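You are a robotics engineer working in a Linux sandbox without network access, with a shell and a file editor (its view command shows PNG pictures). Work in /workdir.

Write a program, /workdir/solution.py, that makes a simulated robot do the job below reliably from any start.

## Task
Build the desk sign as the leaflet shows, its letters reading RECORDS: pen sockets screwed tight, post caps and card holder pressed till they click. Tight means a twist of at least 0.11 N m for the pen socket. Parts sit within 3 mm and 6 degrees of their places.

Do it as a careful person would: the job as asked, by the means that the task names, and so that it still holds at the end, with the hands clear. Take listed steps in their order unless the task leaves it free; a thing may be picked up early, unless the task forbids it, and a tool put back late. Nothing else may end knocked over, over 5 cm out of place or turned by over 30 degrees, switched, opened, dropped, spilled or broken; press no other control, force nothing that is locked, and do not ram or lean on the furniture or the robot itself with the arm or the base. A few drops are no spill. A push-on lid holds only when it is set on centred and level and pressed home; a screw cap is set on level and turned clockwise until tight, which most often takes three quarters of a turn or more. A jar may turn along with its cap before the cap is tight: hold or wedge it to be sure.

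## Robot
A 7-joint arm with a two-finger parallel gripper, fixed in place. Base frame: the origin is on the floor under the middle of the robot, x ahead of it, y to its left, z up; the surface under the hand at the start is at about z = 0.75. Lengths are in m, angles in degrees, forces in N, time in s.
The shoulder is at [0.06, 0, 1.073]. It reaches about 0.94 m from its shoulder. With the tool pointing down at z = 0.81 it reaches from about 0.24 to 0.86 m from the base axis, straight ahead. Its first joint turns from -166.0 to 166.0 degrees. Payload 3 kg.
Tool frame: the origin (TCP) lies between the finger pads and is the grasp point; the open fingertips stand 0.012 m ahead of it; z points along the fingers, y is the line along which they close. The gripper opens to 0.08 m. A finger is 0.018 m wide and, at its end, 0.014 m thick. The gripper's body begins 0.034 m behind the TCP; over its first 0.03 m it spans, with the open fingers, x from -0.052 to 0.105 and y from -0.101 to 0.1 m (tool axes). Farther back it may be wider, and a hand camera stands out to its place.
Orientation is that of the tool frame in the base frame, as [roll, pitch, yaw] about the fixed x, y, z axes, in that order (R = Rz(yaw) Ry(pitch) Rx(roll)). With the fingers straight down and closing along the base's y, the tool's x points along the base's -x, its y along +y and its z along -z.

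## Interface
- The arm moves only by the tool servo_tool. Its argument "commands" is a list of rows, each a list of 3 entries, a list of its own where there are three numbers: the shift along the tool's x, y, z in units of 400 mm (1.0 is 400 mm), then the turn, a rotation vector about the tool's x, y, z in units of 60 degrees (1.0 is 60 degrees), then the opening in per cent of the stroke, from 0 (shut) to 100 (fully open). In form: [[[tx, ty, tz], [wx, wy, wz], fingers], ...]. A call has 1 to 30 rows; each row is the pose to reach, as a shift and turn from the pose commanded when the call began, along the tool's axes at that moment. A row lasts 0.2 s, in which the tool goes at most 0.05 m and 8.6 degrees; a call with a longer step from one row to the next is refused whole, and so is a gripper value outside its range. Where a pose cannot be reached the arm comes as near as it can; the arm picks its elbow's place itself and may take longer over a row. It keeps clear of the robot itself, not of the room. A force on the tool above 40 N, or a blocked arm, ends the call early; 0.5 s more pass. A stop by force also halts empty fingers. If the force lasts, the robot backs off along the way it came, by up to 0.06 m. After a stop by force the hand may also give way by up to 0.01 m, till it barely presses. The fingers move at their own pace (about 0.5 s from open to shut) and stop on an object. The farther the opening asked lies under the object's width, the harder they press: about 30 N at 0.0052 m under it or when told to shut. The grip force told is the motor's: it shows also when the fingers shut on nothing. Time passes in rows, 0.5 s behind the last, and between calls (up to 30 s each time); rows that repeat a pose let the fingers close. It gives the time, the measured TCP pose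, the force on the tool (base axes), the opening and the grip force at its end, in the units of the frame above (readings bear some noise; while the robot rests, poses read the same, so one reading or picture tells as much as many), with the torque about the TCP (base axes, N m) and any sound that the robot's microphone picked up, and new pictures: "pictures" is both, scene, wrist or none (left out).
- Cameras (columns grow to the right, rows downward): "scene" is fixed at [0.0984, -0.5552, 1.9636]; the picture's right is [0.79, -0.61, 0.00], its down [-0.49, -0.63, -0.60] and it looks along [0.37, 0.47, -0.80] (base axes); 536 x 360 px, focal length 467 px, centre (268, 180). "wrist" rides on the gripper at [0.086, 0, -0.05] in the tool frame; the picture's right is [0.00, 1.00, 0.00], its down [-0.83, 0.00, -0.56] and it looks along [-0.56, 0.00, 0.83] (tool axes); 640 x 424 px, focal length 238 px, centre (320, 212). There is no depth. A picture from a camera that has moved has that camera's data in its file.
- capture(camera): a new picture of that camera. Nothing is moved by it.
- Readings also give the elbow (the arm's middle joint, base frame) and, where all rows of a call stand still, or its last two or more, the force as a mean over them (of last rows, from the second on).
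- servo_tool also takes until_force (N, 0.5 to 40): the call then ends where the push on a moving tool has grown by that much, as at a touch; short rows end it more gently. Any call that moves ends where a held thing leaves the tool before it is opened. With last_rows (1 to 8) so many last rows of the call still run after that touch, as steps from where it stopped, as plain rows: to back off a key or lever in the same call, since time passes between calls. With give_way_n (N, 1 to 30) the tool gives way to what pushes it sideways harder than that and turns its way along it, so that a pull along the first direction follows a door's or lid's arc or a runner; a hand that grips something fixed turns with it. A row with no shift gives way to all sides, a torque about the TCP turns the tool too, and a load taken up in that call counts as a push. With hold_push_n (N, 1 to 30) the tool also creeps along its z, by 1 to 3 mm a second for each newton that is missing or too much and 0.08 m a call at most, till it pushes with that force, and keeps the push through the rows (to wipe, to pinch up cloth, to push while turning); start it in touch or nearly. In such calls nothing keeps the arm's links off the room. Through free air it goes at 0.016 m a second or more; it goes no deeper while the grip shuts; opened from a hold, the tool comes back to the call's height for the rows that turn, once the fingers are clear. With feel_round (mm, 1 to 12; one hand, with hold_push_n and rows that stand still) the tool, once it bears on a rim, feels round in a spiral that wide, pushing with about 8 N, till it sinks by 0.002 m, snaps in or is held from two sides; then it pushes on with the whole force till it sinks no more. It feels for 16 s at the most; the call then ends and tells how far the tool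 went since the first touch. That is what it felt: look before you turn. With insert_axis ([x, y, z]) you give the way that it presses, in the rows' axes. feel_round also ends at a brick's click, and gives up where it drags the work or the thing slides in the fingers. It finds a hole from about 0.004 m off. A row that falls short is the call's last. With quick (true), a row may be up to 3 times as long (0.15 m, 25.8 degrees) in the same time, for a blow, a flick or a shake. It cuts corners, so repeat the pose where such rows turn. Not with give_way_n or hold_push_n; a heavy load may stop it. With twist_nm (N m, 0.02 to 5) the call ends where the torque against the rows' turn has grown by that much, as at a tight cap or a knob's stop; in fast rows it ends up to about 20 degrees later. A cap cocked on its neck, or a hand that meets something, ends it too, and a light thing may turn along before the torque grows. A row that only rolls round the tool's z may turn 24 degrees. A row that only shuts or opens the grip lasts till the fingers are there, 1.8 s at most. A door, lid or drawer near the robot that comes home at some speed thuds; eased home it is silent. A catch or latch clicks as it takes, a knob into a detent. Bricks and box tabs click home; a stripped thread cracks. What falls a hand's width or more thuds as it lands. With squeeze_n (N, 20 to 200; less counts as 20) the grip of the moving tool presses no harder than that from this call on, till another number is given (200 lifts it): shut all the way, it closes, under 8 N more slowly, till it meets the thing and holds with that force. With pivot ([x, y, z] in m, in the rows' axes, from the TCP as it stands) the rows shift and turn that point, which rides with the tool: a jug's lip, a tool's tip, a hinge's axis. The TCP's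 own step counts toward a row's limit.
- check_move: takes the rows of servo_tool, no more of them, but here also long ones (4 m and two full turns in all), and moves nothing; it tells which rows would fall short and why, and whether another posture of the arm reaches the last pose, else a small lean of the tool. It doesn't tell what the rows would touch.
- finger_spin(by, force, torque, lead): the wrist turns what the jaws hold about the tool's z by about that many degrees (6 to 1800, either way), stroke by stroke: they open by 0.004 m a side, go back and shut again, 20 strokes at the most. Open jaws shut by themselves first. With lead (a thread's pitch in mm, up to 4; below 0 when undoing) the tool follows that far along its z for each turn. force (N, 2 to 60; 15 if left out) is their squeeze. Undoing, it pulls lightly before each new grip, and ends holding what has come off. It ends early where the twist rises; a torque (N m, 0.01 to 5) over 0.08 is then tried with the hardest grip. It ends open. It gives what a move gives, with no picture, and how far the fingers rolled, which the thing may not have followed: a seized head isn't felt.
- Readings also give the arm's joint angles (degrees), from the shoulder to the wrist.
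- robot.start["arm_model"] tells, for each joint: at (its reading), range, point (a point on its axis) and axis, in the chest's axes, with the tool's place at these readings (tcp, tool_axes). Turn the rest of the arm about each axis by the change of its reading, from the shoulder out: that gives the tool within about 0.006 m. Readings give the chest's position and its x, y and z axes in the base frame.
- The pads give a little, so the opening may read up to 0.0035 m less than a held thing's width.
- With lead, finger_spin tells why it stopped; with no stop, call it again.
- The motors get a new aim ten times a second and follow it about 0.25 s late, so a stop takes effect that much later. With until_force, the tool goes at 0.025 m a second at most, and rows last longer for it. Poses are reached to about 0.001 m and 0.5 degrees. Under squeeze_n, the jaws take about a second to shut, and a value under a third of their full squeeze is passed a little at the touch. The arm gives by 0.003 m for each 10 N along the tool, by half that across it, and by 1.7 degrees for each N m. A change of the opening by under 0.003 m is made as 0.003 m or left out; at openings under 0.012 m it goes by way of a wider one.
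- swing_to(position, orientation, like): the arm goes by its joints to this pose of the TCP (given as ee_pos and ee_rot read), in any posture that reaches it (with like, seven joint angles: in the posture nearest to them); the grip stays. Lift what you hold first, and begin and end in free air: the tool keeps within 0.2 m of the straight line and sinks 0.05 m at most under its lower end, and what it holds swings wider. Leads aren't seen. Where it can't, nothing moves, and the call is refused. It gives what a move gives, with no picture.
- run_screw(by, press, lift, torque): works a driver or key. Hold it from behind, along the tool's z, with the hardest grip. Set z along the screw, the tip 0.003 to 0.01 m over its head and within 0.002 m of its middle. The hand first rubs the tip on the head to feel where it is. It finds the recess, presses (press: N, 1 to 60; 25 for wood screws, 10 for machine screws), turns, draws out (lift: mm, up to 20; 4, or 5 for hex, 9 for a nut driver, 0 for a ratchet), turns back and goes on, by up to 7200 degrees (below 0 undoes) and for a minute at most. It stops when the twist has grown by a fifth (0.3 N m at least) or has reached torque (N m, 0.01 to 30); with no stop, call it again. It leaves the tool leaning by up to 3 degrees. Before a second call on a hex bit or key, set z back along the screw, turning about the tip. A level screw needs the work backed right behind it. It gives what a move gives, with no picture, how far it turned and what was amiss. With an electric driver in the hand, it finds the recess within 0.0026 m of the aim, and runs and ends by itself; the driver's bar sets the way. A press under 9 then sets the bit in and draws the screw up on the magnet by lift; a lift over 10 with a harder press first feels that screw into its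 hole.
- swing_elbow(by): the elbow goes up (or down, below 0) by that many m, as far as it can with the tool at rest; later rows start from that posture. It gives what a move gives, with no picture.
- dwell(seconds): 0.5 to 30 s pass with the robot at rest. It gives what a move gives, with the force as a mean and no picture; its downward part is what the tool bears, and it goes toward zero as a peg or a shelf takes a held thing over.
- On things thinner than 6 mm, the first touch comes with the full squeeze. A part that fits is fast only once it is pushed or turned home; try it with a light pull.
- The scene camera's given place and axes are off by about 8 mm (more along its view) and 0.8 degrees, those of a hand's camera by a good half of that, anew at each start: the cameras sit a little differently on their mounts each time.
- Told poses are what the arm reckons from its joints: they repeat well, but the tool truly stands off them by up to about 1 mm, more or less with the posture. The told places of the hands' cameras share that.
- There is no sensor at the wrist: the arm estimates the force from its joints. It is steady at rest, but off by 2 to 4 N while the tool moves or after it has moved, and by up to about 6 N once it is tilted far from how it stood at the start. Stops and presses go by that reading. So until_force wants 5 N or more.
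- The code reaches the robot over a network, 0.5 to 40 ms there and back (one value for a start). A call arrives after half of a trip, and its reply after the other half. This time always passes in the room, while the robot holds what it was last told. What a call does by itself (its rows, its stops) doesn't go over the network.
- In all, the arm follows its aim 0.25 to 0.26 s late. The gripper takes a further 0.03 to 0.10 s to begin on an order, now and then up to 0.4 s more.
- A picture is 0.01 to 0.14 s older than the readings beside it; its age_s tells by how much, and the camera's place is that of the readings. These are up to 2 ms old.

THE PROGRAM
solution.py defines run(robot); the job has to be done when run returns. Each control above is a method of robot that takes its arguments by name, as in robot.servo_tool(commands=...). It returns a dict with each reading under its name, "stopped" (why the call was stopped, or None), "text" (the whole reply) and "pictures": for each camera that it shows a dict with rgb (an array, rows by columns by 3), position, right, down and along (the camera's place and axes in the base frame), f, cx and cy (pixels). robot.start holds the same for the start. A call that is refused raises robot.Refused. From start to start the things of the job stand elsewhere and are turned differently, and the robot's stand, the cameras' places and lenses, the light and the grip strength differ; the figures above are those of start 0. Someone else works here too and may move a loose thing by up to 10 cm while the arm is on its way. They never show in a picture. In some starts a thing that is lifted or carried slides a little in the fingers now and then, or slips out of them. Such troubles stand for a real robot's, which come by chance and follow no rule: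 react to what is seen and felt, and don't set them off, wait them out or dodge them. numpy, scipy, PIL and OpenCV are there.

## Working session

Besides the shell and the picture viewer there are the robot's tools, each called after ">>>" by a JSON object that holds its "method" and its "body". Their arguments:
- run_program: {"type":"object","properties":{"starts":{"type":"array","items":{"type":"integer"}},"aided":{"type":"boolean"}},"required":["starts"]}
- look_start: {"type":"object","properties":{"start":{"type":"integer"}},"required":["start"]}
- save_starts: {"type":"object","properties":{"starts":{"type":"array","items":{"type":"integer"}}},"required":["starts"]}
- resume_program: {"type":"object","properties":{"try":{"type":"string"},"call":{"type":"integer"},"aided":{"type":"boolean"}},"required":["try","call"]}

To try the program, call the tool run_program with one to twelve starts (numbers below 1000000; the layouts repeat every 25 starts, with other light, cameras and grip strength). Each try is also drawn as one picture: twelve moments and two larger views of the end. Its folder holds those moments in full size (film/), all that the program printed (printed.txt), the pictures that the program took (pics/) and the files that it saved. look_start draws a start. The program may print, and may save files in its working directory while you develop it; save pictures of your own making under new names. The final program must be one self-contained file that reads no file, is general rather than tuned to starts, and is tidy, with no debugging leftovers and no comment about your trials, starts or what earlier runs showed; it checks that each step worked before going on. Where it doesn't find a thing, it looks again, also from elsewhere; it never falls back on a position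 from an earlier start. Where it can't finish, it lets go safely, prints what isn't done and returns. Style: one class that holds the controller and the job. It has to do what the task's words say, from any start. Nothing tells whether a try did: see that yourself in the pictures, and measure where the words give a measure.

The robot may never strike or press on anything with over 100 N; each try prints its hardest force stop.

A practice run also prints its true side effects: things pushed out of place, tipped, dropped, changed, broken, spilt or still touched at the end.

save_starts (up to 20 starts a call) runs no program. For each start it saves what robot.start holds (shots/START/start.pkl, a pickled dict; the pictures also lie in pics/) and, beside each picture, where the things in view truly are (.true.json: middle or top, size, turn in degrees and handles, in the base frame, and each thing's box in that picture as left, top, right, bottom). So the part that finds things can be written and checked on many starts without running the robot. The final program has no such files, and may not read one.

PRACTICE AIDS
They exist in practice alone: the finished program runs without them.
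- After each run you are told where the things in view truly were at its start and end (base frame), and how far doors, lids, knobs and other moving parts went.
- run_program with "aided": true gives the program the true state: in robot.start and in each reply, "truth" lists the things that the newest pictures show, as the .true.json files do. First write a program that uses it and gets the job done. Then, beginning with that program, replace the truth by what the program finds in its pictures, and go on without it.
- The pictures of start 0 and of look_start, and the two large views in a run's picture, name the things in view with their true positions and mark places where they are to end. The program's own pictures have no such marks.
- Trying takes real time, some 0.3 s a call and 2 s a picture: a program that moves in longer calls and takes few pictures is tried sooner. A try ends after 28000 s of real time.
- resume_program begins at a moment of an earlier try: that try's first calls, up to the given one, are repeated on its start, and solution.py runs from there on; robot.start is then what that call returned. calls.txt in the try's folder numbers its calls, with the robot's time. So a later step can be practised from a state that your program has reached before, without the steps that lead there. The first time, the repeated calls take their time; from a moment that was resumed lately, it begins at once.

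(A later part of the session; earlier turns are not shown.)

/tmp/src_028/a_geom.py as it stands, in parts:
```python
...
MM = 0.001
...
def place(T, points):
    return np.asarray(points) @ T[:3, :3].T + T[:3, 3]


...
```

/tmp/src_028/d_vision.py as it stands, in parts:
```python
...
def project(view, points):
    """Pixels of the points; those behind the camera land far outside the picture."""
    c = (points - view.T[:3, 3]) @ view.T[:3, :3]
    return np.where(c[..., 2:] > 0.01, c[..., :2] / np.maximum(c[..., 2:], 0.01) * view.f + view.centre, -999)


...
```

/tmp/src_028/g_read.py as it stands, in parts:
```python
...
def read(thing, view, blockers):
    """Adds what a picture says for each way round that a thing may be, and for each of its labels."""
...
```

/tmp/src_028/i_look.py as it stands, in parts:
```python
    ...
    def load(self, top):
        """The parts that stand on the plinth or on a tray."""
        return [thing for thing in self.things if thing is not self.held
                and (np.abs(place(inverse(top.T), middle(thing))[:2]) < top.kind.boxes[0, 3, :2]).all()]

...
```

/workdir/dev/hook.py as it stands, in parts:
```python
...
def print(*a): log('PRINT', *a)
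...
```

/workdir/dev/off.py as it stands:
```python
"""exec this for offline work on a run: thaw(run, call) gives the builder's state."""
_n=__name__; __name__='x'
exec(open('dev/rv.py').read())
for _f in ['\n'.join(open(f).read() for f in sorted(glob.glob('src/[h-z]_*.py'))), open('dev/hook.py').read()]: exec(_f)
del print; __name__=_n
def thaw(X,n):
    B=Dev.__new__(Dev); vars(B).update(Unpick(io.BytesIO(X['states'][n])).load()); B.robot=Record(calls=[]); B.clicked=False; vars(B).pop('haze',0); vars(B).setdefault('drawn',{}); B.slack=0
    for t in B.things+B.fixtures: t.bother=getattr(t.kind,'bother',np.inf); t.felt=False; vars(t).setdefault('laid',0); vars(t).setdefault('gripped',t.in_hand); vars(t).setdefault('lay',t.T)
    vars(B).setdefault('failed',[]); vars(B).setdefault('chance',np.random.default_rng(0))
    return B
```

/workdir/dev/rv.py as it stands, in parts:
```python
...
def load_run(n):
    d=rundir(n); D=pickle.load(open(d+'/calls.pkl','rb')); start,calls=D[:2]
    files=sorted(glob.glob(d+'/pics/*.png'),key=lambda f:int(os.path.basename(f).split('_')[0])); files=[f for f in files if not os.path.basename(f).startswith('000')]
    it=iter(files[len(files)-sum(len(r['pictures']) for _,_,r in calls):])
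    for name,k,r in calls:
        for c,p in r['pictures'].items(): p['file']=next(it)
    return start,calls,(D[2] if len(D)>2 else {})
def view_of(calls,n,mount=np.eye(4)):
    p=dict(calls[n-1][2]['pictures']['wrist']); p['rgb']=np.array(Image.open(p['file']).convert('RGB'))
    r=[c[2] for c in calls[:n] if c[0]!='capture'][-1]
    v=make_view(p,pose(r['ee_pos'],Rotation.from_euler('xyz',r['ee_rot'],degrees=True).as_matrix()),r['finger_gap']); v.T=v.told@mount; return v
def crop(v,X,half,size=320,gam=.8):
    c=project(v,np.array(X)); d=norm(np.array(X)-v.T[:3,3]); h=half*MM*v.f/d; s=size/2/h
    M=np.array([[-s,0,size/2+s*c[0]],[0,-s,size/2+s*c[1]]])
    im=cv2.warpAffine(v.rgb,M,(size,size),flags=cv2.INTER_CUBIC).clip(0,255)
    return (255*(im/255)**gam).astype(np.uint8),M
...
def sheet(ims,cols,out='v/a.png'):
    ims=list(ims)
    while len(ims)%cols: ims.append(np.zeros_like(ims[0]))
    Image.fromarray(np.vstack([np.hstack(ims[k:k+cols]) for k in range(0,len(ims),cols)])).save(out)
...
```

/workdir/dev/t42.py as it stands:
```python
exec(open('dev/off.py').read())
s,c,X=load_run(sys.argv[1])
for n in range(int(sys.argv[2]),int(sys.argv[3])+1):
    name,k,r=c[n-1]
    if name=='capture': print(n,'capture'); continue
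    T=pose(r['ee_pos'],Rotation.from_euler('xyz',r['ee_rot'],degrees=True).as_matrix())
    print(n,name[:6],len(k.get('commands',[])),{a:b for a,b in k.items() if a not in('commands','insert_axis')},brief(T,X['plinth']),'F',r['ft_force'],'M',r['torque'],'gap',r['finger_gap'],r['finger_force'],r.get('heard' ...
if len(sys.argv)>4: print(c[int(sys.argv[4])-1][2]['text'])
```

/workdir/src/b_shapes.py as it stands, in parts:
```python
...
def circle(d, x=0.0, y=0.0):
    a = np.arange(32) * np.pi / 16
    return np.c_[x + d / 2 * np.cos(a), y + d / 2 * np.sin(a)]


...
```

```bash
cd /workdir && grep -l "truly" -r runs/028_start50 | head; for d in runs/027_* runs/028_*; do grep -B3 "misfit" $d/log.txt | grep -A3 "inserted" >/dev/null; awk -v d=$d '/STEP.* (18|19) /{p=1} p&&/inserted/{i=$3" "$4" "$7" "$8} p&&/hold #/{h=$3} p&&/refit.*(red|blue) pen/{l=$3" "$5" "$12" "$13" "$14" "$15" "$16" "$17" "$18} p&&/misfit/{print substr(d,6), h, i, "|", l, "mis", $2}' $d/log.txt; done | cut -c1-140; grep -n "SEATS" -B12 -A16 src/g_take.py | sed -n 1,60p
```

```text
027_start47 0.67 [-0.4 -0.2 -0.4 0.3 | red 0.71 -0.1) [-3.0 0.9 -0.0 | -1.1 -0.5 mis 1.05
027_start47 0.92 [-3.1 2.1 -0.8 0.1 | blue 0.68 -0.1) [-5.5 1.7 -0.1 | -0.6 -2.8 mis 1.91
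027_start57 0.70 [-0.3 0.1 -0.2 -0.1 | red 0.67 -0.6) [0.8 0.5 -0.0 | -0.1 0.3 mis 0.32
027_start57 0.77 [-0.0 0.2 -0.1 0.1 | blue 0.75 -0.4) [1.6 -0.1 -0.7 | 1.4 8.0 mis 1.35
027_start64 0.74 [-0.9 -0.1 0.0 0.2 | red 0.49 -1.7) [-0.1 1.1 -0.1 | -1.1 2.3 mis 0.43
027_start64 0.82 [0.2 0.3 0.1 -0.1 | blue 0.74 -1.5) [-0.2 -1.3 -0.6 | 3.9 6.4 mis 1.25
027_start67 0.71 [-1.1 0.2 -0.0 0.3 | red 0.65 -0.3) [3.8 0.9 -0.1 | -0.3 3.6 mis 1.32
027_start67 0.75 [0.3 0.3 -0.0 -0.1 | blue 0.73 -0.2) [2.1 -1.9 -0.1 | 2.3 2.3 mis 0.93
027_start68 0.89 [0.5 -0.0 -0.4 -0.1 | red 0.79 -0.6) [0.7 -0.6 -0.1 | -1.3 -2.1 mis 0.40
027_start68 0.67 [0.6 0.5 0.1 -0.1 | blue 0.77 -0.4) [-0.2 -1.6 -0.5 | 3.8 5.5 mis 1.12
027_start85 0.85 [-0.2 0.4 0.0 0.1 | red 0.59 -0.4) [-0.0 0.2 -0.0 | 0.2 1.0 mis 0.18
027_start85 0.79 [0.3 0.3 0.1 0.1 | blue 0.58 -0.3) [1.5 -0.2 -0.0 | 0.5 1.9 mis 0.52
028_start50 0.81 [1.4 1.0 -0.2 0.1 | red 0.66 -0.3) [1.1 -0.3 -0.0 | 0.5 -0.5 mis 0.38
028_start50 0.76 [-0.4 0.3 -0.0 -0.1 | blue 0.67 -0.6) [-4.1 1.0 -0.4 | -0.9 -6.3 mis 1.42
028_start52 0.65 [1.1 0.7 0.1 -0.2 | red 0.52 -0.2) [-0.9 0.4 -0.0 | -0.0 -0.9 mis 0.34
028_start52 0.62 [0.6 -0.2 0.1 0.0 | blue 0.59 -0.2) [-1.6 -1.0 -0.0 | 1.1 -1.8 mis 0.63
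028_start53 0.65 [0.5 -0.3 -0.1 -0.3 | red 0.65 -1.0) [-1.2 0.7 -0.0 | -0.4 -1.9 mis 0.45
028_start53 0.69 [0.6 0.4 -0.0 0.3 | blue 0.74 -0.9) [-0.4 0.9 -0.0 | -0.5 -0.8 mis 0.33
028_start54 0.58 [1.3 -0.1 0.0 -0.2 | red 0.68 -0.2) [-0.1 -0.1 -0.1 | 0.1 -3.7 mis 0.62
028_start54 0.72 [-0.1 0.1 -0.2 0.1 | blue 0.72 -0.3) [-0.4 0.8 -0.0 | -0.5 -1.1 mis 0.31
028_start55 0.49 [-0.8 -0.0 -0.1 0.1 | red 0.62 -1.0) [1.8 -0.3 -0.0 | -0.1 -1.5 mis 0.62
028_start55 0.57 [-0.3 -0.1 -0.0 0.5 | blue 0.65 -1.1) [-0.5 0.1 -0.0 | -0.2 -0.0 mis 0.16
028_start56 0.80 [-0.2 0.5 0.0 0.2 | red 0.71 0.1) [-2.0 0.1 -0.3 | 0.8 -5.8 mis 0.97
028_start56 0.58 [-1.2 0.2 0.0 0.3 | blue 0.46 0.1) [-5.8 -1.6 -0.1 | -0.8 -3.3 mis 2.02
028_start56 0.58 [-1.2 0.2 0.0 0.3 | blue 0.48 -0.0) [-7.1 0.6 -1.0 | -9.8 -1.0 mis 2.41
028_start58 0.67 [-0.8 0.0 0.0 0.4 | red 0.75 -0.3) [-1.8 0.1 -0.0 | 0.0 -2.1 mis 0.60
028_start58 0.67 [1.2 -0.0 -0.1 -0.1 | blue 0.69 -0.3) [3.2 0.6 -0.1 | -1.3 2.4 mis 1.08
028_start59 0.59 [0.0 0.8 0.2 0.2 | red 0.68 -0.5) [-0.1 -1.1 -0.1 | 1.7 -2.6 mis 0.52
028_start59 0.71 [0.4 0.1 0.0 -0.2 | blue 0.64 -0.4) [-0.9 -0.2 -0.0 | 0.0 -2.1 mis 0.36
028_start61 0.67 [0.8 -0.1 -0.1 -0.2 | red 0.68 -0.4) [-0.4 0.3 -0.1 | -0.2 -2.7 mis 0.45
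028_start61 0.59 [0.1 -0.2 -0.3 0.1 | blue 0.60 -0.2) [-2.1 1.2 -0.4 | -2.5 -5.7 mis 1.03
028_start63 0.72 [-0.9 0.6 0.1 0.2 | red 0.69 -0.1) [2.3 -0.0 -0.0 | 0.6 0.3 mis 0.76
028_start63 0.70 [0.6 -0.5 -0.3 -0.1 | blue 0.56 -0.4) [-1.1 0.6 -0.0 | -0.8 -1.7 mis 0.42
028_start70 0.60 [0.7 0.3 0.0 -0.1 | red 0.70 -0.9) [-0.4 0.8 -0.0 | -0.1 -1.9 mis 0.31
028_start70 0.76 [-0.3 0.5 0.1 0.2 | blue 0.71 -0.9) [2.9 -2.0 -0.1 | 2.1 1.6 mis 1.19
028_start71 0.70 [0.9 0.4 -0.1 -0.4 | red 0.68 -0.6) [-0.5 1.1 -0.1 | -0.3 -2.4 mis 0.40
028_start71 0.72 [0.8 0.1 0.2 -0.3 | blue 0.59 -0.4) [-3.5 -0.1 -0.1 | 0.6 -3.8 mis 1.15
172-    if not thing.kind.round or abs(thing.T[2, 2]) > 0.97:
173-        return thing.T
174-    return thing.T @ turn('z', wrap(24 * heading(thing.T[2, :2])) / 24)
175-
176-
177-# ---------------------------------------------------------------- the leaflet's steps
178-
179-def make_seat(kind, T, depth, how='insert', hosts=(), label=' ', most_tilt=32):
180-    """A part's pose on the plinth, how deep it goes in (mm), and the seats of the parts that take it."""
181-    return Record(kind=kind, T=T, depth=depth * MM, how=how, hosts=hosts, label=label, most_tilt=most_tilt)
182-
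183-
184:SOCKET_SEATS = [make_seat(SOCKET, at(*stud, PLINTH_TOP), 9, 'screw', most_tilt=1) for stud in STUDS]
185:POST_SEATS = [make_seat(POST, at(*hole, 8, yaw), 16) for hole, yaw in zip(POST_HOLES, (0, 180))]
186-CARD_SEAT = make_seat(HOLDER, at(*HOLDER_SEAT, 16), 8, 'press')
187:SEATS = [
188:    *SOCKET_SEATS, *POST_SEATS, make_seat(PLATE, at(0, 58, 24), 72, hosts=POST_SEATS),
189:    *(make_seat(CAP, at(*hole, 88), 8, 'press', [post]) for hole, post in zip(POST_HOLES, POST_SEATS)),
190-    CARD_SEAT, make_seat(INKPOT, at(*INKPOT_SEAT, 16), 8), make_seat(POT, at(*POT_SEAT, 16), 8),
191-    make_seat(PACK, at(*HOLDER_SEAT, 28), 22, hosts=[CARD_SEAT]),
192-    *(make_seat(LETTER, at(*slot, 14), 10, label=letter) for slot, letter in zip(SLOTS, WORD)),
193-    *(make_seat(pen, at(*stud, 38), 34, hosts=[socket], most_tilt=95)
194:      for pen, stud, socket in zip((RED_PEN, BLUE_PEN), STUDS, SOCKET_SEATS))]
```

```bash
cd /workdir && f=$(ls shots/*/pics/*scene.true.json shots/*/*scene*.true.json 2>/dev/null | head -1); python -c "
import json,sys
d=json.load(open('$f'))
d=d if isinstance(d,list) else d.get('things',d)
for t in d:
    if 'pen' in json.dumps(t) or 'plinth' in json.dumps(t): print(json.dumps(t)[:500])
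"; python dev/rv.py 028_start53 half=22 size=420 cols=3 dots=0 107; python - <<'EOF'
import os; os.chdir('/workdir')
exec(open('dev/off.py').read())
s,c,X=load_run('028_start53'); ims=[]
for n,name,T in X['trace']:
    if name=='pen socket' and n>580 and len(ims)<3:
        v=view_of(c,n,X['mount']); im,M=crop(v,place(T,np.array([0,0,.048])),15,420); ims.append(im)
        for d,z in ((22,48),(18.6,48),(12.5,43)):
            for a in circle(d): cv2.circle(im,tuple(np.round(M@[*project(v,place(T,np.r_[a,z]*MM)),1]).astype(int).tolist()),1,(0,255,0),-1)
sheet(ims,3)
EOF
```

```text
{"name": "sign plinth", "centre": [0.635, 0.06, 0.766], "size": [0.32, 0.16, 0.033], "yaw": -90.0, "tilt": 0, "foot_top_z": [0.75, 0.783], "box": [231, 158, 336, 256]}
{"name": "red desk pen", "centre": [0.734, -0.363, 0.834], "size": [0.011, 0.011, 0.132], "yaw": -90.0, "tilt": 2, "foot_top_z": [0.768, 0.9], "box": [408, 264, 420, 286]}
{"name": "blue desk pen", "centre": [0.735, -0.303, 0.834], "size": [0.011, 0.011, 0.132], "yaw": -90.0, "tilt": 2, "foot_top_z": [0.768, 0.9], "box": [391, 247, 402, 269]}
```

View /workdir/v/a.png

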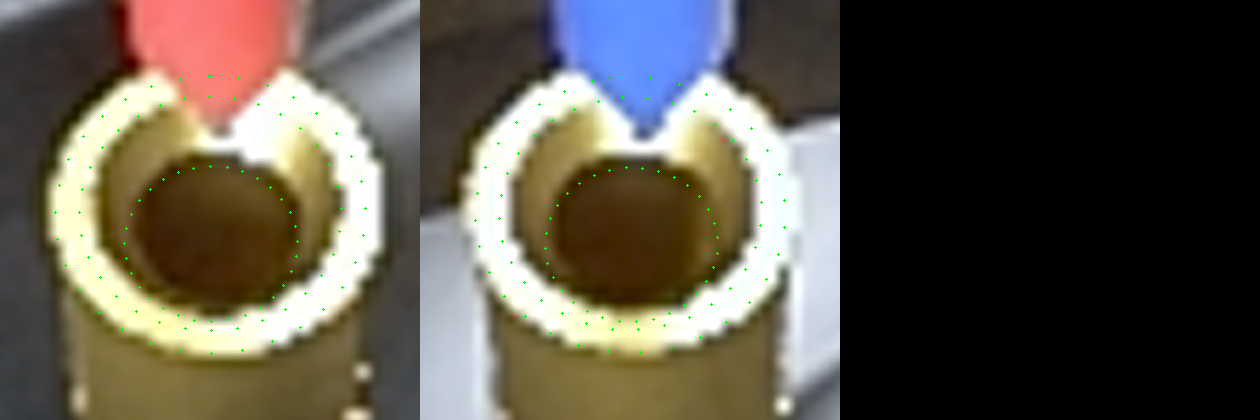

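```bash
cd /workdir && for d in runs/028_*; do awk -v d=$d '/SLIDE.*tray/{print substr(d,6), $0; p=1; next} p&&/servo_/&&/(until_for=12|hold_push)/{print "   ",$1,$3,$5,$7,$8,$9,$12,$13,$14,$15,$16,$17} p&&/follow.*tray/{print "   ",$0; p=0}' $d/log.txt; done | sed 's/tool (.*//' | cut -c1-130 | head -90
```

```text
028_start50   SLIDE #56 tray (325.1 15.1 -0.0 | 0.0 -0.0 -0.1) by [  -0. -120.    0.] 
    #61 hold_push=22 26.3 [-6.9, 3.2, 21.1]      
    #62 hold_push=22 26.4 [7.8, 0.4, 21.1]      
       follow #66 tray 0.63 [2.7 24.3 -0.0 | -0.0 0.0 -0.6]
028_start50   SLIDE #297 tray (-324.8 15.0 -0.0 | 0.0 0.0 -0.0) by [  -0. -170.    0.] 
    #302 hold_push=22 26.4 [-5.0, -5.9, 22.3]      
    #303 hold_push=22 26.3 [5.4, 1.2, 20.5]      
       follow #307 tray 0.83 [-10.8 50.7 -0.0 | -0.0 -0.0 -0.3]
028_start50   SLIDE #677 tray (327.8 -80.6 -0.0 | 0.0 -0.0 -0.7) by [-3. 96.  0.] 
    #682 until_for=12 16.6 [-1.8, 0.0, 1.4] row 9: touch   
       follow #685 tray 0.85 [2.6 -81.3 -0.0 | -0.0 -0.0 -0.4]
028_start50   SLIDE #685 tray (-335.5 -104.4 -0.0 | 0.0 0.0 -0.3) by [ 11. 119.   0.] 
    #690 until_for=12 16.3 [-1.9, -1.1, 1.7] row 6: touch   
       follow #694 tray 0.52 [-12.3 -105.1 -0.0 | -0.0 -0.0 -0.5]
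028_start50   SLIDE #694 tray (327.8 -66.1 -0.0 | 0.0 -0.0 -1.1) by [-3. 81.  0.] 
    #699 until_for=12 16.3 [-1.4, -0.8, 1.0] row 10: touch   
       follow #703 tray 0.85 [2.7 -66.9 -0.0 | 0.0 -0.0 -0.3]
028_start50   SLIDE #703 tray (-337.1 -90.2 -0.0 | 0.0 0.0 -0.8) by [ 12. 105.   0.] 
    #709 until_for=12 17.2 [-3.8, -0.2, 2.7]      
    #710 until_for=12 15.5 [-0.5, 0.2, 1.5] row 7: touch   
       follow #713 tray 0.84 [-6.6 -7.0 -0.0 | -0.0 0.0 0.1]
028_start52   SLIDE #52 tray (319.7 -12.4 -0.0 | -0.0 -0.0 2.6) by [  -0. -120.   -0.] 
    #57 hold_push=22 26.1 [-8.7, 7.7, 21.5]      
    #58 hold_push=22 26.2 [12.6, -1.6, 19.9]      
       follow #62 tray 0.60 [1.9 1.7 -0.0 | 0.0 0.0 0.5]
028_start52   SLIDE #838 tray (321.6 -130.1 -0.0 | -0.0 -0.0 3.0) by [ -2. 118.   0.] 
    #843 until_for=12 15.6 [-3.2, 0.1, 0.7]      
    #844 until_for=12 15.1 [-2.8, -0.2, -0.1]      
       follow #847 tray 0.81 [-3.7 -5.8 -0.0 | 0.0 -0.0 0.5]
028_start55   SLIDE #141 tray (324.8 15.8 -0.0 | -0.0 0.0 -0.0) by [  -0. -120.    0.] 
    #147 hold_push=22 26.4 [-7.0, 4.6, 22.9]      
    #148 hold_push=22 26.2 [7.8, -0.8, 21.1]      
       follow #152 tray 0.66 [5.0 16.4 -0.0 | 0.0 0.0 -0.2]
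028_start55   SLIDE #690 tray (329.8 -87.9 -0.0 | -0.0 0.0 -0.2) by [ -5. 104.   0.] 
    #695 until_for=12 16.6 [-1.0, 0.1, -1.2] row 19: touch   
       follow #699 tray 0.85 [4.7 -60.3 -0.0 | 0.0 -0.0 -0.6]
028_start55   SLIDE #699 tray (329.5 -44.5 -0.0 | 0.0 0.0 -0.8) by [-5. 60.  0.] 
    #704 until_for=12 15.9 [0.4, -0.3, -0.2] row 9: touch   
       follow #708 tray 0.85 [5.4 -48.4 -0.0 | 0.0 -0.0 -0.3]
028_start58   SLIDE #223 tray (322.0 13.2 -0.0 | -0.0 -0.0 -0.4) by [   0. -120.   -0.] 
    #228 hold_push=22 25.3 [-4.3, 2.2, 21.8]      
    #229 hold_push=22 25.6 [7.4, 0.3, 21.9]      
       follow #233 tray 0.50 [2.9 22.1 -0.0 | -0.0 -0.0 -0.2]
028_start58   SLIDE #788 tray (324.7 -85.4 -0.0 | -0.0 -0.0 -0.7) by [-3. 99.  0.] 
    #794 until_for=12 16.1 [2.1, 1.3, -0.3] row 10: touch   
       follow #798 tray 0.78 [2.5 -82.4 -0.0 | -0.0 0.0 0.2]
028_start58   SLIDE #798 tray (324.4 -69.3 -0.0 | -0.0 -0.0 -0.5) by [-2. 82.  0.] 
    #803 until_for=12 16.8 [1.3, 1.8, 0.0] row 20: touch   
       follow #806 tray 0.74 [2.1 -37.2 -0.0 | 0.0 -0.0 0.4]
028_start59   SLIDE #131 tray (324.9 14.3 -0.0 | -0.0 -0.0 -0.0) by [   0. -120.    0.] 
    #136 hold_push=22 26.1 [-6.1, 1.9, 23.1]      
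    #137 hold_push=22 26.3 [9.6, -1.3, 21.0]      
       follow #141 tray 0.70 [3.8 16.8 -0.0 | 0.0 0.0 -0.8]
028_start59   SLIDE #719 tray (328.6 -88.9 -0.0 | 0.0 -0.0 -0.9) by [ -4. 103.   0.] 
    #724 until_for=12 16.1 [1.5, -0.4, -1.3] row 12: touch   
       follow #728 tray 0.86 [4.3 -82.2 -0.0 | 0.0 -0.0 -0.1]
028_start59   SLIDE #728 tray (329.2 -68.0 -0.0 | 0.0 -0.0 -1.0) by [-4. 82.  0.] 
    #733 until_for=12 16.6 [1.8, -0.2, -0.6] row 14: touch   
       follow #736 tray 0.86 [4.1 -54.4 -0.0 | 0.0 -0.0 -0.6]
028_start61   SLIDE #113 tray (325.1 15.2 -0.0 | -0.0 -0.0 0.1) by [   0. -170.    0.] 
    #118 hold_push=22 26.2 [-8.0, 4.8, 21.7]      
    #119 hold_push=22 26.2 [7.3, -0.7, 22.4]      
       follow #123 tray 0.68 [0.9 0.7 -0.0 | -0.0 -0.0 -0.9]
028_start61   SLIDE #705 tray (324.8 -154.4 -0.0 | -0.0 -0.0 -1.1) by [  0. 170.   0.] 
    #710 until_for=12 15.9 [-0.8, -2.0, -0.2] row 12: touch   
       follow #714 tray 0.25 [0.0 0.0 0.0 | 0.0 0.0 0.0]
028_start63   SLIDE #115 tray (325.0 14.3 -0.0 | 0.0 -0.0 -0.0) by [   0. -120.    0.] 
    #120 hold_push=22 26.3 [-7.4, 6.0, 21.4]      
    #121 hold_push=22 26.5 [8.3, -2.8, 21.4]      
       follow #125 tray 0.74 [0.5 0.8 -0.0 | 0.0 0.0 0.0]
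028_start63   SLIDE #629 tray (325.5 -104.9 -0.0 | 0.0 -0.0 -0.0) by [ -1. 119.   0.] 
    #634 until_for=12 16.4 [1.8, -0.1, -0.4] row 29: touch   
       follow #637 tray 0.88 [0.8 -45.8 -0.0 | 0.0 -0.0 -0.3]
028_start63   SLIDE #637 tray (325.7 -31.5 -0.0 | 0.0 -0.0 -0.3) by [-1. 46.  0.] 
    #644 until_for=12 17.4 [-4.7, -2.8, 2.6]      
       follow #647 tray 0.92 [0.6 -5.8 -0.0 | 0.0 -0.0 0.4]
028_start70   SLIDE #121 tray (320.6 4.3 -0.0 | 0.0 -0.0 -1.1) by [  -0. -120.   -0.] 
    #126 hold_push=22 26.3 [-4.9, -0.1, 20.7]      
    #127 hold_push=22 26.1 [8.8, 1.0, 24.2]      
       follow #131 tray 0.68 [5.8 15.8 -0.0 | -0.0 0.0 0.0]
028_start70   SLIDE #615 tray (326.4 -99.9 -0.0 | 0.0 -0.0 -1.1) by [ -6. 104.   0.] 
    #620 until_for=12 16.2 [0.3, 0.1, 0.0] row 10: touch   
       follow #623 tray 0.85 [6.0 -88.9 -0.0 | -0.0 -0.0 -0.1]
028_start70   SLIDE #623 tray (326.6 -84.6 -0.0 | 0.0 -0.0 -1.2) by [-6. 89.  0.] 
    #628 until_for=12 17.6 [0.0, -0.6, -0.1] row 9: the force on the
       follow #631 tray 0.89 [6.0 -77.6 -0.0 | 0.0 -0.0 -0.1]
028_start71   SLIDE #139 tray (324.7 14.5 -0.0 | -0.0 0.0 -0.1) by [   0. -120.    0.] 
    #144 hold_push=22 26.0 [-9.0, 3.0, 21.0]      
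    #145 hold_push=22 26.2 [6.6, -0.8, 22.9]      
       follow #149 tray 0.71 [0.0 0.5 -0.0 | 0.0 -0.0 -0.2]
```

```bash
cd /workdir && for d in runs/027_* runs/026_*; do awk -v d=$d '/SLIDE.*tray/{q=($0~/by \[ *-?[0-9.]+ +[0-9]/); if(q){print substr(d,6), $0; p=1}; next} p&&/servo_/&&/(until_for=12|hold_push)/{print "   ",$1,$3,$5,$7,$8,$9,$12,$13,$14,$15,$16,$17} p&&/follow.*tray/{print "   ",$0; p=0}' $d/log.txt; done | sed 's/cost.*//' | cut -c1-150 | head -30; python dev/t42.py 028_start70 618 629 628 | cut -c1-330; python dev/rv.py 028_start70 full=1 dots=0 cols=2 623 631
```

```text
027_start48   SLIDE #1716 tray (325.8 -102.5 -0.2 | 0.1 -0.0 0.2) by [ -1. 118.   0.] tool (325.8 -102.5 25.8 | -180.0 0.0 -149.9) 
    #1722 hold_push=22 25.5 [3.8, 11.6, 21.9]      
    #1723 hold_push=22 25.7 [-1.7, 11.4, 23.8]      
       follow #1727 tray 0.59 [1.9 -2.6 -0.0 | 0.0 0.0 -0.1]
027_start49   SLIDE #159 tray (330.7 -77.9 -0.0 | 0.0 -0.0 1.3) by [-6. 94.  0.] tool (330.7 -77.9 26.0 | 180.0 0.0 -74.8) 
    #165 hold_push=22 27.1 [0.9, 5.5, 22.8]      
    #166 hold_push=22 27.2 [-4.5, 5.5, 22.3]      
       follow #170 tray 0.64 [-3.2 -16.1 -0.0 | 0.0 -0.0 -0.3]
027_start49   SLIDE #170 tray (321.9 0.3 -0.0 | 0.0 -0.0 1.0) by [ 3. 16.  0.] tool (321.9 0.3 26.0 | 180.0 0.0 -74.8) 
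    #174 hold_push=22 27.2 [-2.3, 6.6, 22.1]      
    #175 hold_push=22 27.2 [-3.7, 7.2, 21.3]      
       follow #179 tray 0.65 [-2.4 -4.9 -0.0 | -0.0 -0.0 -0.1]
027_start62   SLIDE #182 tray (327.3 -147.4 -0.0 | -0.0 -0.0 4.2) by [ -4. 148.   0.] tool (347.3 -146.0 26.0 | -180.0 0.0 -105.2) 
    #188 hold_push=22 26.2 [-3.4, 1.7, 21.7]      
    #189 hold_push=22 26.2 [-0.2, -2.6, -0.1] row 10: the force on the
       follow #192 tray 0.30 [2.9 -98.6 -0.0 | -0.0 -0.0 2.3]
027_start62   SLIDE #192 tray (325.9 -98.2 -0.0 | -0.0 -0.0 6.5) by [-3. 99.  0.] tool (345.7 -95.9 26.0 | -180.0 0.0 -105.2) 
    #197 hold_push=22 26.2 [-5.5, 3.9, 23.1]      
    #198 hold_push=22 26.4 [-0.9, -0.4, 3.3] row 9: the force on the
       follow #201 tray 0.45 [9.9 -80.5 -0.0 | -0.0 -0.0 5.7]
027_start67   SLIDE #698 tray (331.6 -77.0 -0.0 | -0.0 -0.0 4.5) by [-7. 91.  0.] tool (331.6 -77.0 26.0 | -180.0 0.0 -90.1) 
    #703 hold_push=22 26.3 [-6.5, 3.7, 21.1]      
    #704 hold_push=22 26.6 [-0.1, -0.2, -0.1] row 5: the force on the
       follow #707 tray 0.82 [6.9 -79.2 -0.0 | -0.0 -0.0 -0.6]
027_start67   SLIDE #707 tray (332.0 -64.9 -0.0 | -0.0 -0.0 4.0) by [-7. 79.  0.] tool (332.0 -64.9 26.0 | -180.0 0.0 -90.1) 
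    #712 hold_push=22 26.5 [-1.0, -0.6, 0.4] row 3: the force on the
    #713 hold_push=22 26.5 [-5.6, -0.9, 21.0]      
       follow #717 tray 0.75 [1.2 -10.6 -0.0 | 0.0 0.0 -0.9]
027_start68   SLIDE #810 tray (332.0 -76.3 -0.0 | -0.0 -0.0 4.6) by [-7. 90.  0.] tool (332.0 -76.3 26.0 | -180.0 -0.0 -90.2) 
    #815 hold_push=22 25.9 [-5.3, 4.8, 21.3]      
618 servo_ 2 {} (323.2 -238.5 31.4 | 179.7 -14.9 -90.8) F [0.7, 0.8, -0.5] M [-0.02, 0.18, 0.05] gap 0.08 0.0  
619 servo_ 6 {'until_force': 9} (323.8 -237.6 16.0 | -180.0 -15.1 -91.2) F [0.4, -0.6, -0.5] M [0.13, 0.14, 0.08] gap 0.08 0.1  
620 servo_ 30 {'until_force': 12} (322.5 -214.7 16.2 | -180.0 -15.1 -91.2) F [0.3, 0.1, 0.0] M [0.05, 0.18, 0.1] gap 0.08 0.1  stopped in row 10: the force on the tool changed by as much 
621 servo_ 4 {} (322.6 -215.5 65.9 | -180.0 -15.1 -91.2) F [0.1, -0.1, -1.0] M [0.03, 0.0, 0.06] gap 0.08 0.1  
622 servo_ 13 {} (320.8 34.5 189.5 | -180.0 -15.1 -91.2) F [-0.6, -0.3, -0.5] M [-0.05, 0.0, 0.06] gap 0.08 0.2  
623 capture
624 servo_ 9 {} (323.9 -221.8 188.9 | -179.9 -14.9 -91.1) F [1.0, 0.0, -1.0] M [-0.05, 0.16, 0.02] gap 0.08 0.0  
625 servo_ 6 {} (323.6 -223.1 41.0 | -179.9 -15.0 -91.2) F [0.1, 0.8, -0.8] M [-0.16, 0.03, 0.16] gap 0.08 0.0  
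626 servo_ 2 {} (323.7 -222.1 30.8 | -179.9 -15.0 -91.1) F [0.4, 0.0, 0.9] M [-0.13, 0.05, 0.09] gap 0.08 0.0  
627 servo_ 5 {'until_force': 9} (323.9 -222.4 16.0 | 179.6 -14.8 -91.1) F [1.5, -0.5, 0.2] M [-0.08, 0.2, 0.02] gap 0.08 0.0  
628 servo_ 30 {'until_force': 12} (322.3 -200.6 17.6 | 179.9 -14.8 -91.4) F [0.0, -0.6, -0.1] M [-0.08, 0.02, 0.06] gap 0.08 0.4  stopped in row 9: the force on the tool passed its limit at 
629 servo_ 4 {} (322.3 -201.3 67.8 | 179.9 -14.9 -91.4) F [0.8, -0.6, -1.7] M [0.01, 0.16, 0.08] gap 0.08 0.2  
time_s: 1193.7
ee_pos: [0.3953, -0.3207, 0.7676]
ee_rot: [179.9, -14.8, 179.8]
ft_force: [0.0, -0.6, -0.1]
torque: [-0.08, 0.02, 0.06]
finger_gap: 0.08
finger_force: 0.4
joint angles: [-18.2, 27.9, -21.4, 134.7, 1.6, 30.9, -39.5]
elbow: [0.2558, -0.0959, 1.3161]
joints allow a turn about the tool's z of: [200.0, -210.0]
chest position: [-0.0001, -0.0001, 1.0729]
chest axes: [[1.0, 0.0, 0.0], [0.0, 1.0, 0.0], [0.0, 0.0, 1.0]]
stops so far: 1, the hardest at 40 N
stopped in row 9: the force on the tool passed its limit at 40 N (the readings are from after the stop); the commanded pose is now the measured one
```

View /workdir/v/a.png

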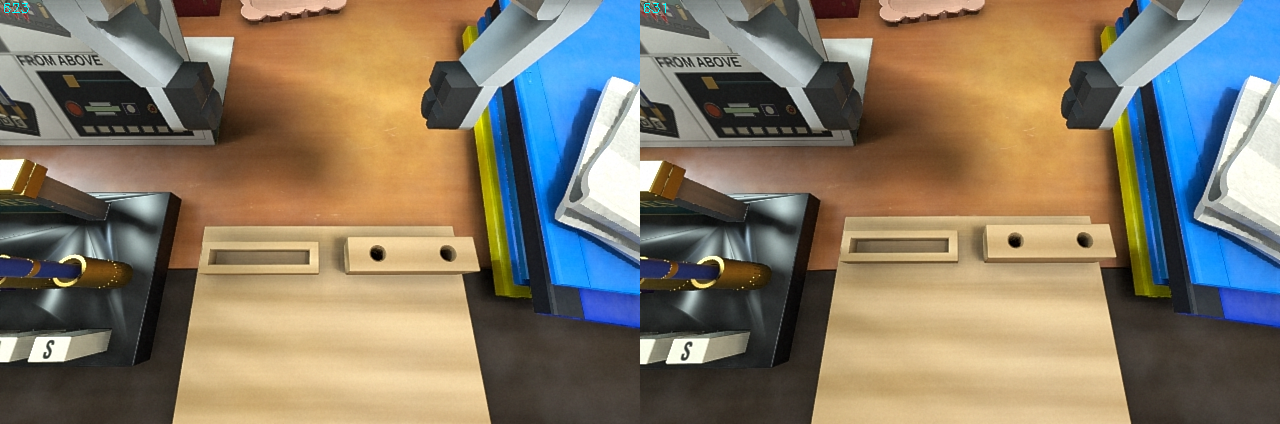

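```bash
cd /workdir && n=$(grep -n "has moved" runs/028_start52/log.txt | head -1 | cut -d: -f1); sed -n "$((n-6)),$((n+26))p" runs/028_start52/log.txt | cut -c1-170; echo ====; n=$(grep -n "#427" runs/028_start59/log.txt | head -1 | cut -d: -f1); sed -n "$((n-12)),$((n+14))p" runs/028_start59/log.txt | cut -c1-200; echo ====;  n=$(grep -n "has moved" runs/028_start71/log.txt | head -1 | cut -d: -f1); sed -n "$((n-3)),$((n+8))p" runs/028_start71/log.txt | cut -c1-170
```

```text
     #57 servo_ hold_push=22 z 26.1 F [-8.7, 7.7, 21.5] gap 80.0  
     #58 servo_ hold_push=22 z 26.2 F [12.6, -1.6, 19.9] gap 79.0  
   follow #62 tray 0.60 [1.9 1.7 -0.0 | 0.0 0.0 0.5]
STEP #62 0 pen socket  
  TAKE #62 pen socket   (292.5 146.5 10.9 | 90.0 -0.0 114.1) tool (298.2 145.8 22.1 | -164.5 -14.5 20.1) open 28 cost 15.6 aside cpu 29
   refit #65 pen socket 0.77 (291.8 147.9 10.9 | 90.0 -0.0 113.6) [-0.7 1.1 -0.0 | -0.0 0.0 -0.5] [ 1.1 -0.8]
PRINT the pen socket has moved
STEP #67 0 pen socket  
  TAKE #67 pen socket   (291.8 147.9 10.9 | 90.0 -0.0 113.6) tool (315.6 156.8 22.2 | 175.1 31.6 -144.0) open 36 cost 19.5 rough cpu 33
   refit #71 pen socket 0.54 (293.1 148.2 10.9 | 90.0 -0.0 112.7) [1.5 -0.0 0.0 | 0.0 -0.0 -0.8] [ 1.4 -1.5]
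PRINT the pen socket has moved
STEP #73 0 pen socket  
  TAKE #73 pen socket   (293.1 148.2 10.9 | 90.0 -0.0 112.7) tool (298.8 147.3 22.1 | 164.5 14.5 -161.2) open 28 cost 15.9 aside cpu 36
   refit #76 pen socket 0.60 (293.1 147.6 10.9 | 90.0 -0.0 113.7) [-0.2 -0.1 0.0 | 0.0 -0.0 1.0] [ 1.9 -2.2]
PRINT the pen socket has moved
STEP #78 0 pen socket  
  TAKE #78 pen socket   (293.1 147.6 10.9 | 90.0 -0.0 113.7) tool (324.1 160.3 20.7 | -179.1 -35.9 42.9) open 42 cost 20.8 rough cpu 40
   refit #83 pen socket 0.58 (292.1 146.9 10.9 | 90.0 -0.0 113.3) [-0.9 -0.9 -0.0 | -0.0 0.0 -0.5] [ 1.9 -2.3]
PRINT the pen socket has moved
STEP #85 0 pen socket  
  TAKE #85 pen socket   (292.1 146.9 10.9 | 90.0 -0.0 113.3) tool (297.8 146.1 22.1 | -164.5 -14.5 19.3) open 28 cost 17.6 aside cpu 46
   refit #88 pen socket 0.80 (291.9 147.9 10.9 | 90.0 -0.0 113.7) [-0.3 1.1 -0.0 | -0.0 0.0 0.5] [ 2.  -2.4]
PRINT the pen socket has moved
STEP #90 0 pen socket  
  SLIDE #90 pen socket (291.9 147.9 10.9 | 90.0 -0.0 113.7) by [-37. -16.  -0.] tool (299.7 152.8 36.7 | -180.0 30.0 -105.7) cost 21.4
   refit #94 pen socket 0.60 (292.7 147.8 10.9 | 90.0 -0.0 113.2) [0.9 -0.2 0.0 | 0.0 0.0 -0.5] [ 2.7 -3.2]
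     #96 servo_ until_for=5 z 37.8 F [1.1, 0.2, 0.7] gap 0.0 row 19: touch 
     #97 servo_ hold_push=7 z 37.3 F [0.6, 1.0, 6.0] gap 0.0  
     #98 servo_ hold_push=7 z 26.5 F [1.3, -0.3, 0.5] gap 0.0  
   refit #100 pen socket 0.32 (256.1 131.7 10.9 | 90.0 -0.0 113.2) [0.0 0.0 0.0 | 0.0 0.0 0.0] [ 2.7 -3.2]
  FORGET #100 pen socket (256.1 131.7 10.9 | 90.0 -0.0 113.2)
PRINT the pen socket is not where it was
STEP #102 0 pen socket  
====
   misfit 0.24
STEP #410 11 letter R
  TAKE #410 letter R (-355.0 -69.3 8.0 | 0.0 0.0 -1.3) tool (-355.0 -69.3 45.0 | 180.0 0.0 -91.3) open 32 cost 0.6 home cpu 56
   refit #413 letter 0.74 (-355.4 -70.3 8.0 | 0.0 0.0 1.0) [-0.4 -1.0 0.0 | 0.0 -0.0 2.3] [9.1 1.6]
     #415 servo_ until_for=9 z 45.1 F [1.2, 0.5, -2.1] gap 40.0  
   refit #416 letter 0.60 (-355.5 -70.5 8.0 | 0.0 0.0 0.4) [-0.1 -0.2 0.0 | -0.0 -0.0 -0.7] [11.3  1.9]
  OVER #419
     #422 servo_ until_for=9 z 75.6 F [1.1, -0.6, -1.3] gap 26.0  
   hold #423 0.83 [-0.1 0.1 -0.4 | -0.0 -1.1 -0.0]
   follow #423 plinth 0.56 [0.1 0.0 -0.0 | 0.0 -0.0 0.0]
   seat [0.3 0.1 0.0 | -0.0 0.0 -0.0]
     #426 servo_ until_for=7 z 59.4 F [0.8, 0.4, 0.6] gap 26.0 row 7: touch 
     #427 servo_ hold_push=10 feel_roun=2.5 z 51.5 F [0.6, 1.0, -1.3] gap 26.0 row 3: the force on the tool passed its limit at 40 N (the readings are from after the stop) {'the tool went since the fi
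     #428 servo_ until_for=7 z 51.5 F [-0.7, -0.9, 3.2] gap 26.0 row 2: touch 
   inserted #428 [0.2 -0.3 0.8 | -0.1 0.1 -0.4]
   follow #431 plinth 0.58 [-0.1 -0.2 -0.0 | 0.0 -0.0 0.2]
   refit #431 letter 0.99 (-118.5 -61.5 14.0 | -0.0 -0.0 0.2) [0.4 -0.4 0.0 | 0.0 -0.0 0.2] [16.2  2.7]
   misfit 0.19
STEP #431 12 letter E
  TAKE #431 letter E (-325.1 -4.4 8.0 | 0.0 0.0 -1.0) tool (-325.1 -4.4 45.0 | -180.0 0.0 -1.0) open 22 cost 2.7 home cpu 56
   refit #434 letter 0.93 (-324.4 -4.4 8.0 | 0.0 0.0 -0.1) [0.7 -0.1 0.0 | 0.0 0.0 0.8] [ 8.2 -0.1]
     #436 servo_ until_for=9 z 45.3 F [1.5, -0.6, -0.6] gap 29.9  
   refit #437 letter 0.66 (-324.4 -4.5 8.0 | 0.0 0.0 -0.7) [-0.0 -0.1 0.0 | 0.0 -0.0 -0.5] [ 9.8 -0.1]
  OVER #439
     #442 servo_ until_for=9 z 75.4 F [1.3, -0.1, -1.8] gap 16.1  
   hold #443 0.81 [-0.1 0.0 -0.3 | -0.1 -0.5 0.0]
   follow #443 plinth 0.56 [0.0 -0.3 -0.0 | 0.0 -0.0 -0.0]
====
STEP #441 12 letter E
  TAKE #441 letter E (-317.8 148.5 -0.0 | 0.0 -0.0 -6.2) tool (-315.8 148.2 44.7 | -180.0 15.0 -6.2) open 22 cost 4.1 home cpu 51
   refit #444 letter 0.92 (-317.3 148.2 -0.0 | 0.0 -0.0 -6.5) [0.5 -0.3 0.0 | -0.0 0.0 -0.3] [7.7 0. ]
PRINT the letter has moved
STEP #446 12 letter E
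  TAKE #446 letter E (-317.3 148.2 -0.0 | 0.0 -0.0 -6.5) tool (-314.3 147.8 41.6 | -180.0 15.0 -6.5) open 22 cost 6.1 home cpu 52
   refit #448 letter 0.96 (-317.3 148.3 -0.0 | 0.0 -0.0 -6.3) [0.0 0.1 0.0 | -0.0 0.0 0.2] [9.3 0. ]
PRINT the letter has moved
STEP #450 12 letter E
  TAKE #450 letter E (-317.3 148.3 -0.0 | 0.0 -0.0 -6.3) tool (-317.3 148.3 30.0 | 180.0 -30.0 83.7) open 32 cost 6.8 aside cpu 52
   refit #454 letter 0.94 (-317.9 149.1 -0.0 | -0.0 -0.0 -6.2) [-0.6 0.8 -0.0 | -0.0 0.0 0.1] [10.9  0. ]
     #456 servo_ until_for=9 z 30.7 F [-0.8, -0.2, -0.9] gap 39.9  
```

```bash
cd /workdir && n=$(grep -n "no letter reads" runs/028_start59/log.txt | head -1 | cut -d: -f1); sed -n "$((n-5)),$((n+60))p" runs/028_start59/log.txt | grep -v servo_ | cut -c1-160; grep -n "def tightness" -A16 src/g_take.py
```

```text
STEP #488 15 letter R
   refit #491 letter 0.86 (-249.3 157.6 8.0 | 90.0 0.0 165.4) [0.2 -0.5 0.0 | 0.0 0.0 0.0] [ 0.  -0.5]
   refit #494 letter 1.00 (-248.9 158.2 8.0 | 90.0 0.0 165.5) [0.4 0.5 -0.0 | -0.0 -0.0 0.0] [ 0.  -0.5]
   refit #496 letter 0.65 (-248.6 158.3 8.0 | 90.0 0.0 164.9) [0.5 0.1 0.0 | 0.0 0.0 -0.5] [ 0.  -0.5]
  FORGET #496 letter (-248.6 158.3 8.0 | 90.0 0.0 164.9)
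PRINT no letter reads R
STEP #498 15 letter R
   follow #505 plinth 0.81 [0.4 -0.2 -0.0 | 0.0 -0.0 -0.1]
   follow #505 tray 0.66 [1.0 0.0 -0.0 | 0.0 0.0 -0.1]
   follow #505 tray 0.00 [0.0 0.0 0.0 | 0.0 0.0 0.0]
  FOUND #505 letter 0.83 (-248.5 158.0 8.0 | 90.0 0.0 166.0)
  SEEK #505 letter 1 -> 0
   refit #508 letter 1.00 (-249.1 157.9 8.0 | 90.0 0.0 165.2) [-0.4 -0.2 -0.0 | -0.0 -0.0 -0.8] [ 0.  -0.1]
   refit #513 letter 0.89 (-249.1 157.6 8.0 | 90.0 0.0 165.2) [0.0 -0.3 -0.0 | -0.0 0.0 0.0] [ 0.  -0.5]
   refit #517 letter 0.70 (-248.8 158.2 8.0 | 90.0 0.0 168.6) [-1.0 1.0 0.0 | 0.0 0.0 3.3] [ 0.  -0.5]
  SLIDE #517 letter (-248.8 158.2 8.0 | 90.0 0.0 168.6) by [-38. -13.   0.] tool (-248.2 163.5 31.0 | 180.0 -40.0 44.9) cost 19.4
   refit #521 letter 0.83 (-248.6 157.8 8.0 | 90.0 -0.0 169.2) [0.0 -0.4 -0.0 | 0.0 0.0 0.7] [ 0.  -0.5]
   refit #528 letter 0.98 (-286.2 145.0 8.0 | 90.0 -0.0 169.7) [0.2 -0.1 -0.0 | 0.0 0.0 0.4] [ 0.  -0.5]
PRINT no letter reads R
STEP #530 15 letter R
   refit #533 letter 1.00 (-286.5 144.8 8.0 | 90.0 -0.0 169.3) [-0.2 -0.3 0.0 | 0.0 -0.0 -0.4] [ 0.  -0.5]
   refit #536 letter 0.98 (-286.8 144.0 8.0 | 90.0 -0.0 169.5) [-0.3 -0.8 -0.0 | -0.0 0.0 0.2] [ 0.  -0.5]
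   refit #539 letter 0.83 (-286.5 144.7 8.0 | 90.0 -0.0 168.5) [0.6 0.7 0.0 | 0.0 0.0 -0.9] [ 0.4 -0.5]
  FORGET #539 letter (-286.5 144.7 8.0 | 90.0 -0.0 168.5)
PRINT no letter reads R
STEP #541 15 letter R
   follow #548 plinth 0.72 [-0.2 1.3 -0.0 | 0.0 -0.0 0.3]
   follow #548 tray 0.69 [-0.5 0.1 -0.0 | 0.0 0.0 -0.1]
   follow #548 tray 0.00 [0.0 0.0 0.0 | 0.0 0.0 0.0]
  FOUND #548 letter 0.88 (-286.4 144.7 8.0 | 90.0 0.0 169.4)
  SEEK #548 letter 1 -> 0
   refit #551 letter 1.00 (-286.7 144.7 8.0 | 90.0 0.0 169.2) [-0.2 0.1 0.0 | 0.0 -0.0 -0.2] [ 0.  -0.1]
   refit #555 letter 0.95 (-286.8 144.3 8.0 | 90.0 0.0 169.2) [-0.1 -0.4 -0.0 | -0.0 0.0 -0.0] [ 0.  -0.1]
   refit #559 letter 0.87 (-286.4 144.9 8.0 | 90.0 0.0 168.8) [0.5 0.5 0.0 | 0.0 0.0 -0.4] [ 0.3 -0.1]
  TAKE #559 letter None (-286.4 144.9 8.0 | 90.0 0.0 168.8) tool (-283.7 158.6 16.0 | -180.0 -0.0 -101.2) open 32 cost 12.1 aside cpu 66
   refit #563 letter 0.98 (-286.7 143.7 8.0 | 90.0 -0.0 169.4) [-0.5 -1.1 -0.0 | -0.0 0.0 0.5] [ 0.3 -0.1]
   refit #566 letter 0.92 (-286.8 143.1 8.0 | 90.0 -0.0 169.5) [-0.1 -0.6 0.0 | 0.0 0.0 0.1] [ 0.3 -0.1]
PRINT the letter cannot be put down so
   hold #574 0.84 [-0.0 -0.0 -0.1 | 0.0 1.0 -0.1]
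   refit #579 letter 0.88 (-404.9 -240.2 8.0 | 90.0 0.0 165.6) [0.8 0.6 -0.0 | -0.0 0.0 0.8] [ 0.3 -0.9]
STEP #579 15 letter R
   refit #581 letter 1.00 (-404.5 -239.4 8.0 | 90.0 0.0 165.6) [0.4 0.8 -0.0 | -0.0 0.0 -0.1] [ 0.3 -0.9]
   refit #584 letter 0.93 (-404.8 -239.4 8.0 | 90.0 0.0 165.5) [-0.3 0.0 0.0 | 0.0 -0.0 -0.0] [ 0.3 -1.3]
   refit #587 letter 0.93 (-404.5 -238.8 8.0 | 90.0 0.0 165.8) [0.2 0.6 -0.0 | -0.0 0.0 0.2] [ 1.5 -1.3]
  SLIDE #587 letter (-404.5 -238.8 8.0 | 90.0 0.0 165.8) by [-10. -39.   0.] tool (-391.4 -219.5 28.7 | 180.0 -5.0 -15.1) cost 14.8
   refit #590 letter 0.97 (-404.3 -239.4 8.0 | 90.0 -0.0 165.5) [0.3 -0.6 0.0 | 0.0 0.0 -0.3] [ 1.5 -1.3]
   refit #597 letter 0.99 (-413.5 -278.8 8.0 | 90.0 -0.0 165.9) [0.5 -0.6 0.0 | 0.0 0.0 0.4] [ 1.5 -1.3]
STEP #597 15 letter R
  TAKE #597 letter R (-413.5 -278.8 8.0 | 90.0 -0.0 165.9) tool (-404.7 -243.8 18.4 | -180.0 30.0 75.9) open 32 cost 9.0 aside cpu 93
   refit #601 letter 0.86 (-413.4 -277.8 8.0 | 90.0 -0.0 165.9) [0.2 0.9 0.0 | 0.0 -0.0 0.0] [ 2.7 -1.3]
   refit #604 letter 0.73 (-413.1 -277.4 8.0 | 90.0 -0.0 166.3) [0.2 0.4 0.0 | 0.0 -0.0 0.4] [ 3.6 -1.3]
   hold #609 0.81 [0.2 -0.1 0.5 | 0.0 0.2 0.0]
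48:def tightness(tools, opening, world, wanted=4 * MM, least=0.5 * MM):
49-    """What each pose of the hand costs for want of room; where it would touch, there is no end to it."""
50-    cost, roomy = np.full(len(tools), np.inf), wanted + 11 * MM
51-    fingers = clearance(moved_boxes(tools, finger_boxes(opening)), world, wanted)
52-    free = np.flatnonzero(fingers > least)
53-    body = clearance(moved_boxes(tools[free], HAND_BODY), world, roomy)
54-    leaning = np.abs(tools[free, 2, 1]) > 0.05
55-    for back in (0.015, 0.03, 0.05):
56-        higher = tools[free[leaning]]
57-        higher[:, :3, 3] += back * way_out(higher)
58-        body[leaning] = np.minimum(body[leaning], clearance(moved_boxes(higher, HAND_BODY), world, roomy))
59-    cost[free] = np.where(body > least + MM, 4 * (1 - fingers[free] / wanted) ** 2 + 4 * (1 - body / roomy) ** 2, np.inf)
60-    return cost
61-
62-
63-def steady_sides(kind):
64-    """The sides on which a part rests safely, with what each grip costs to take it from there and to put it there.
```

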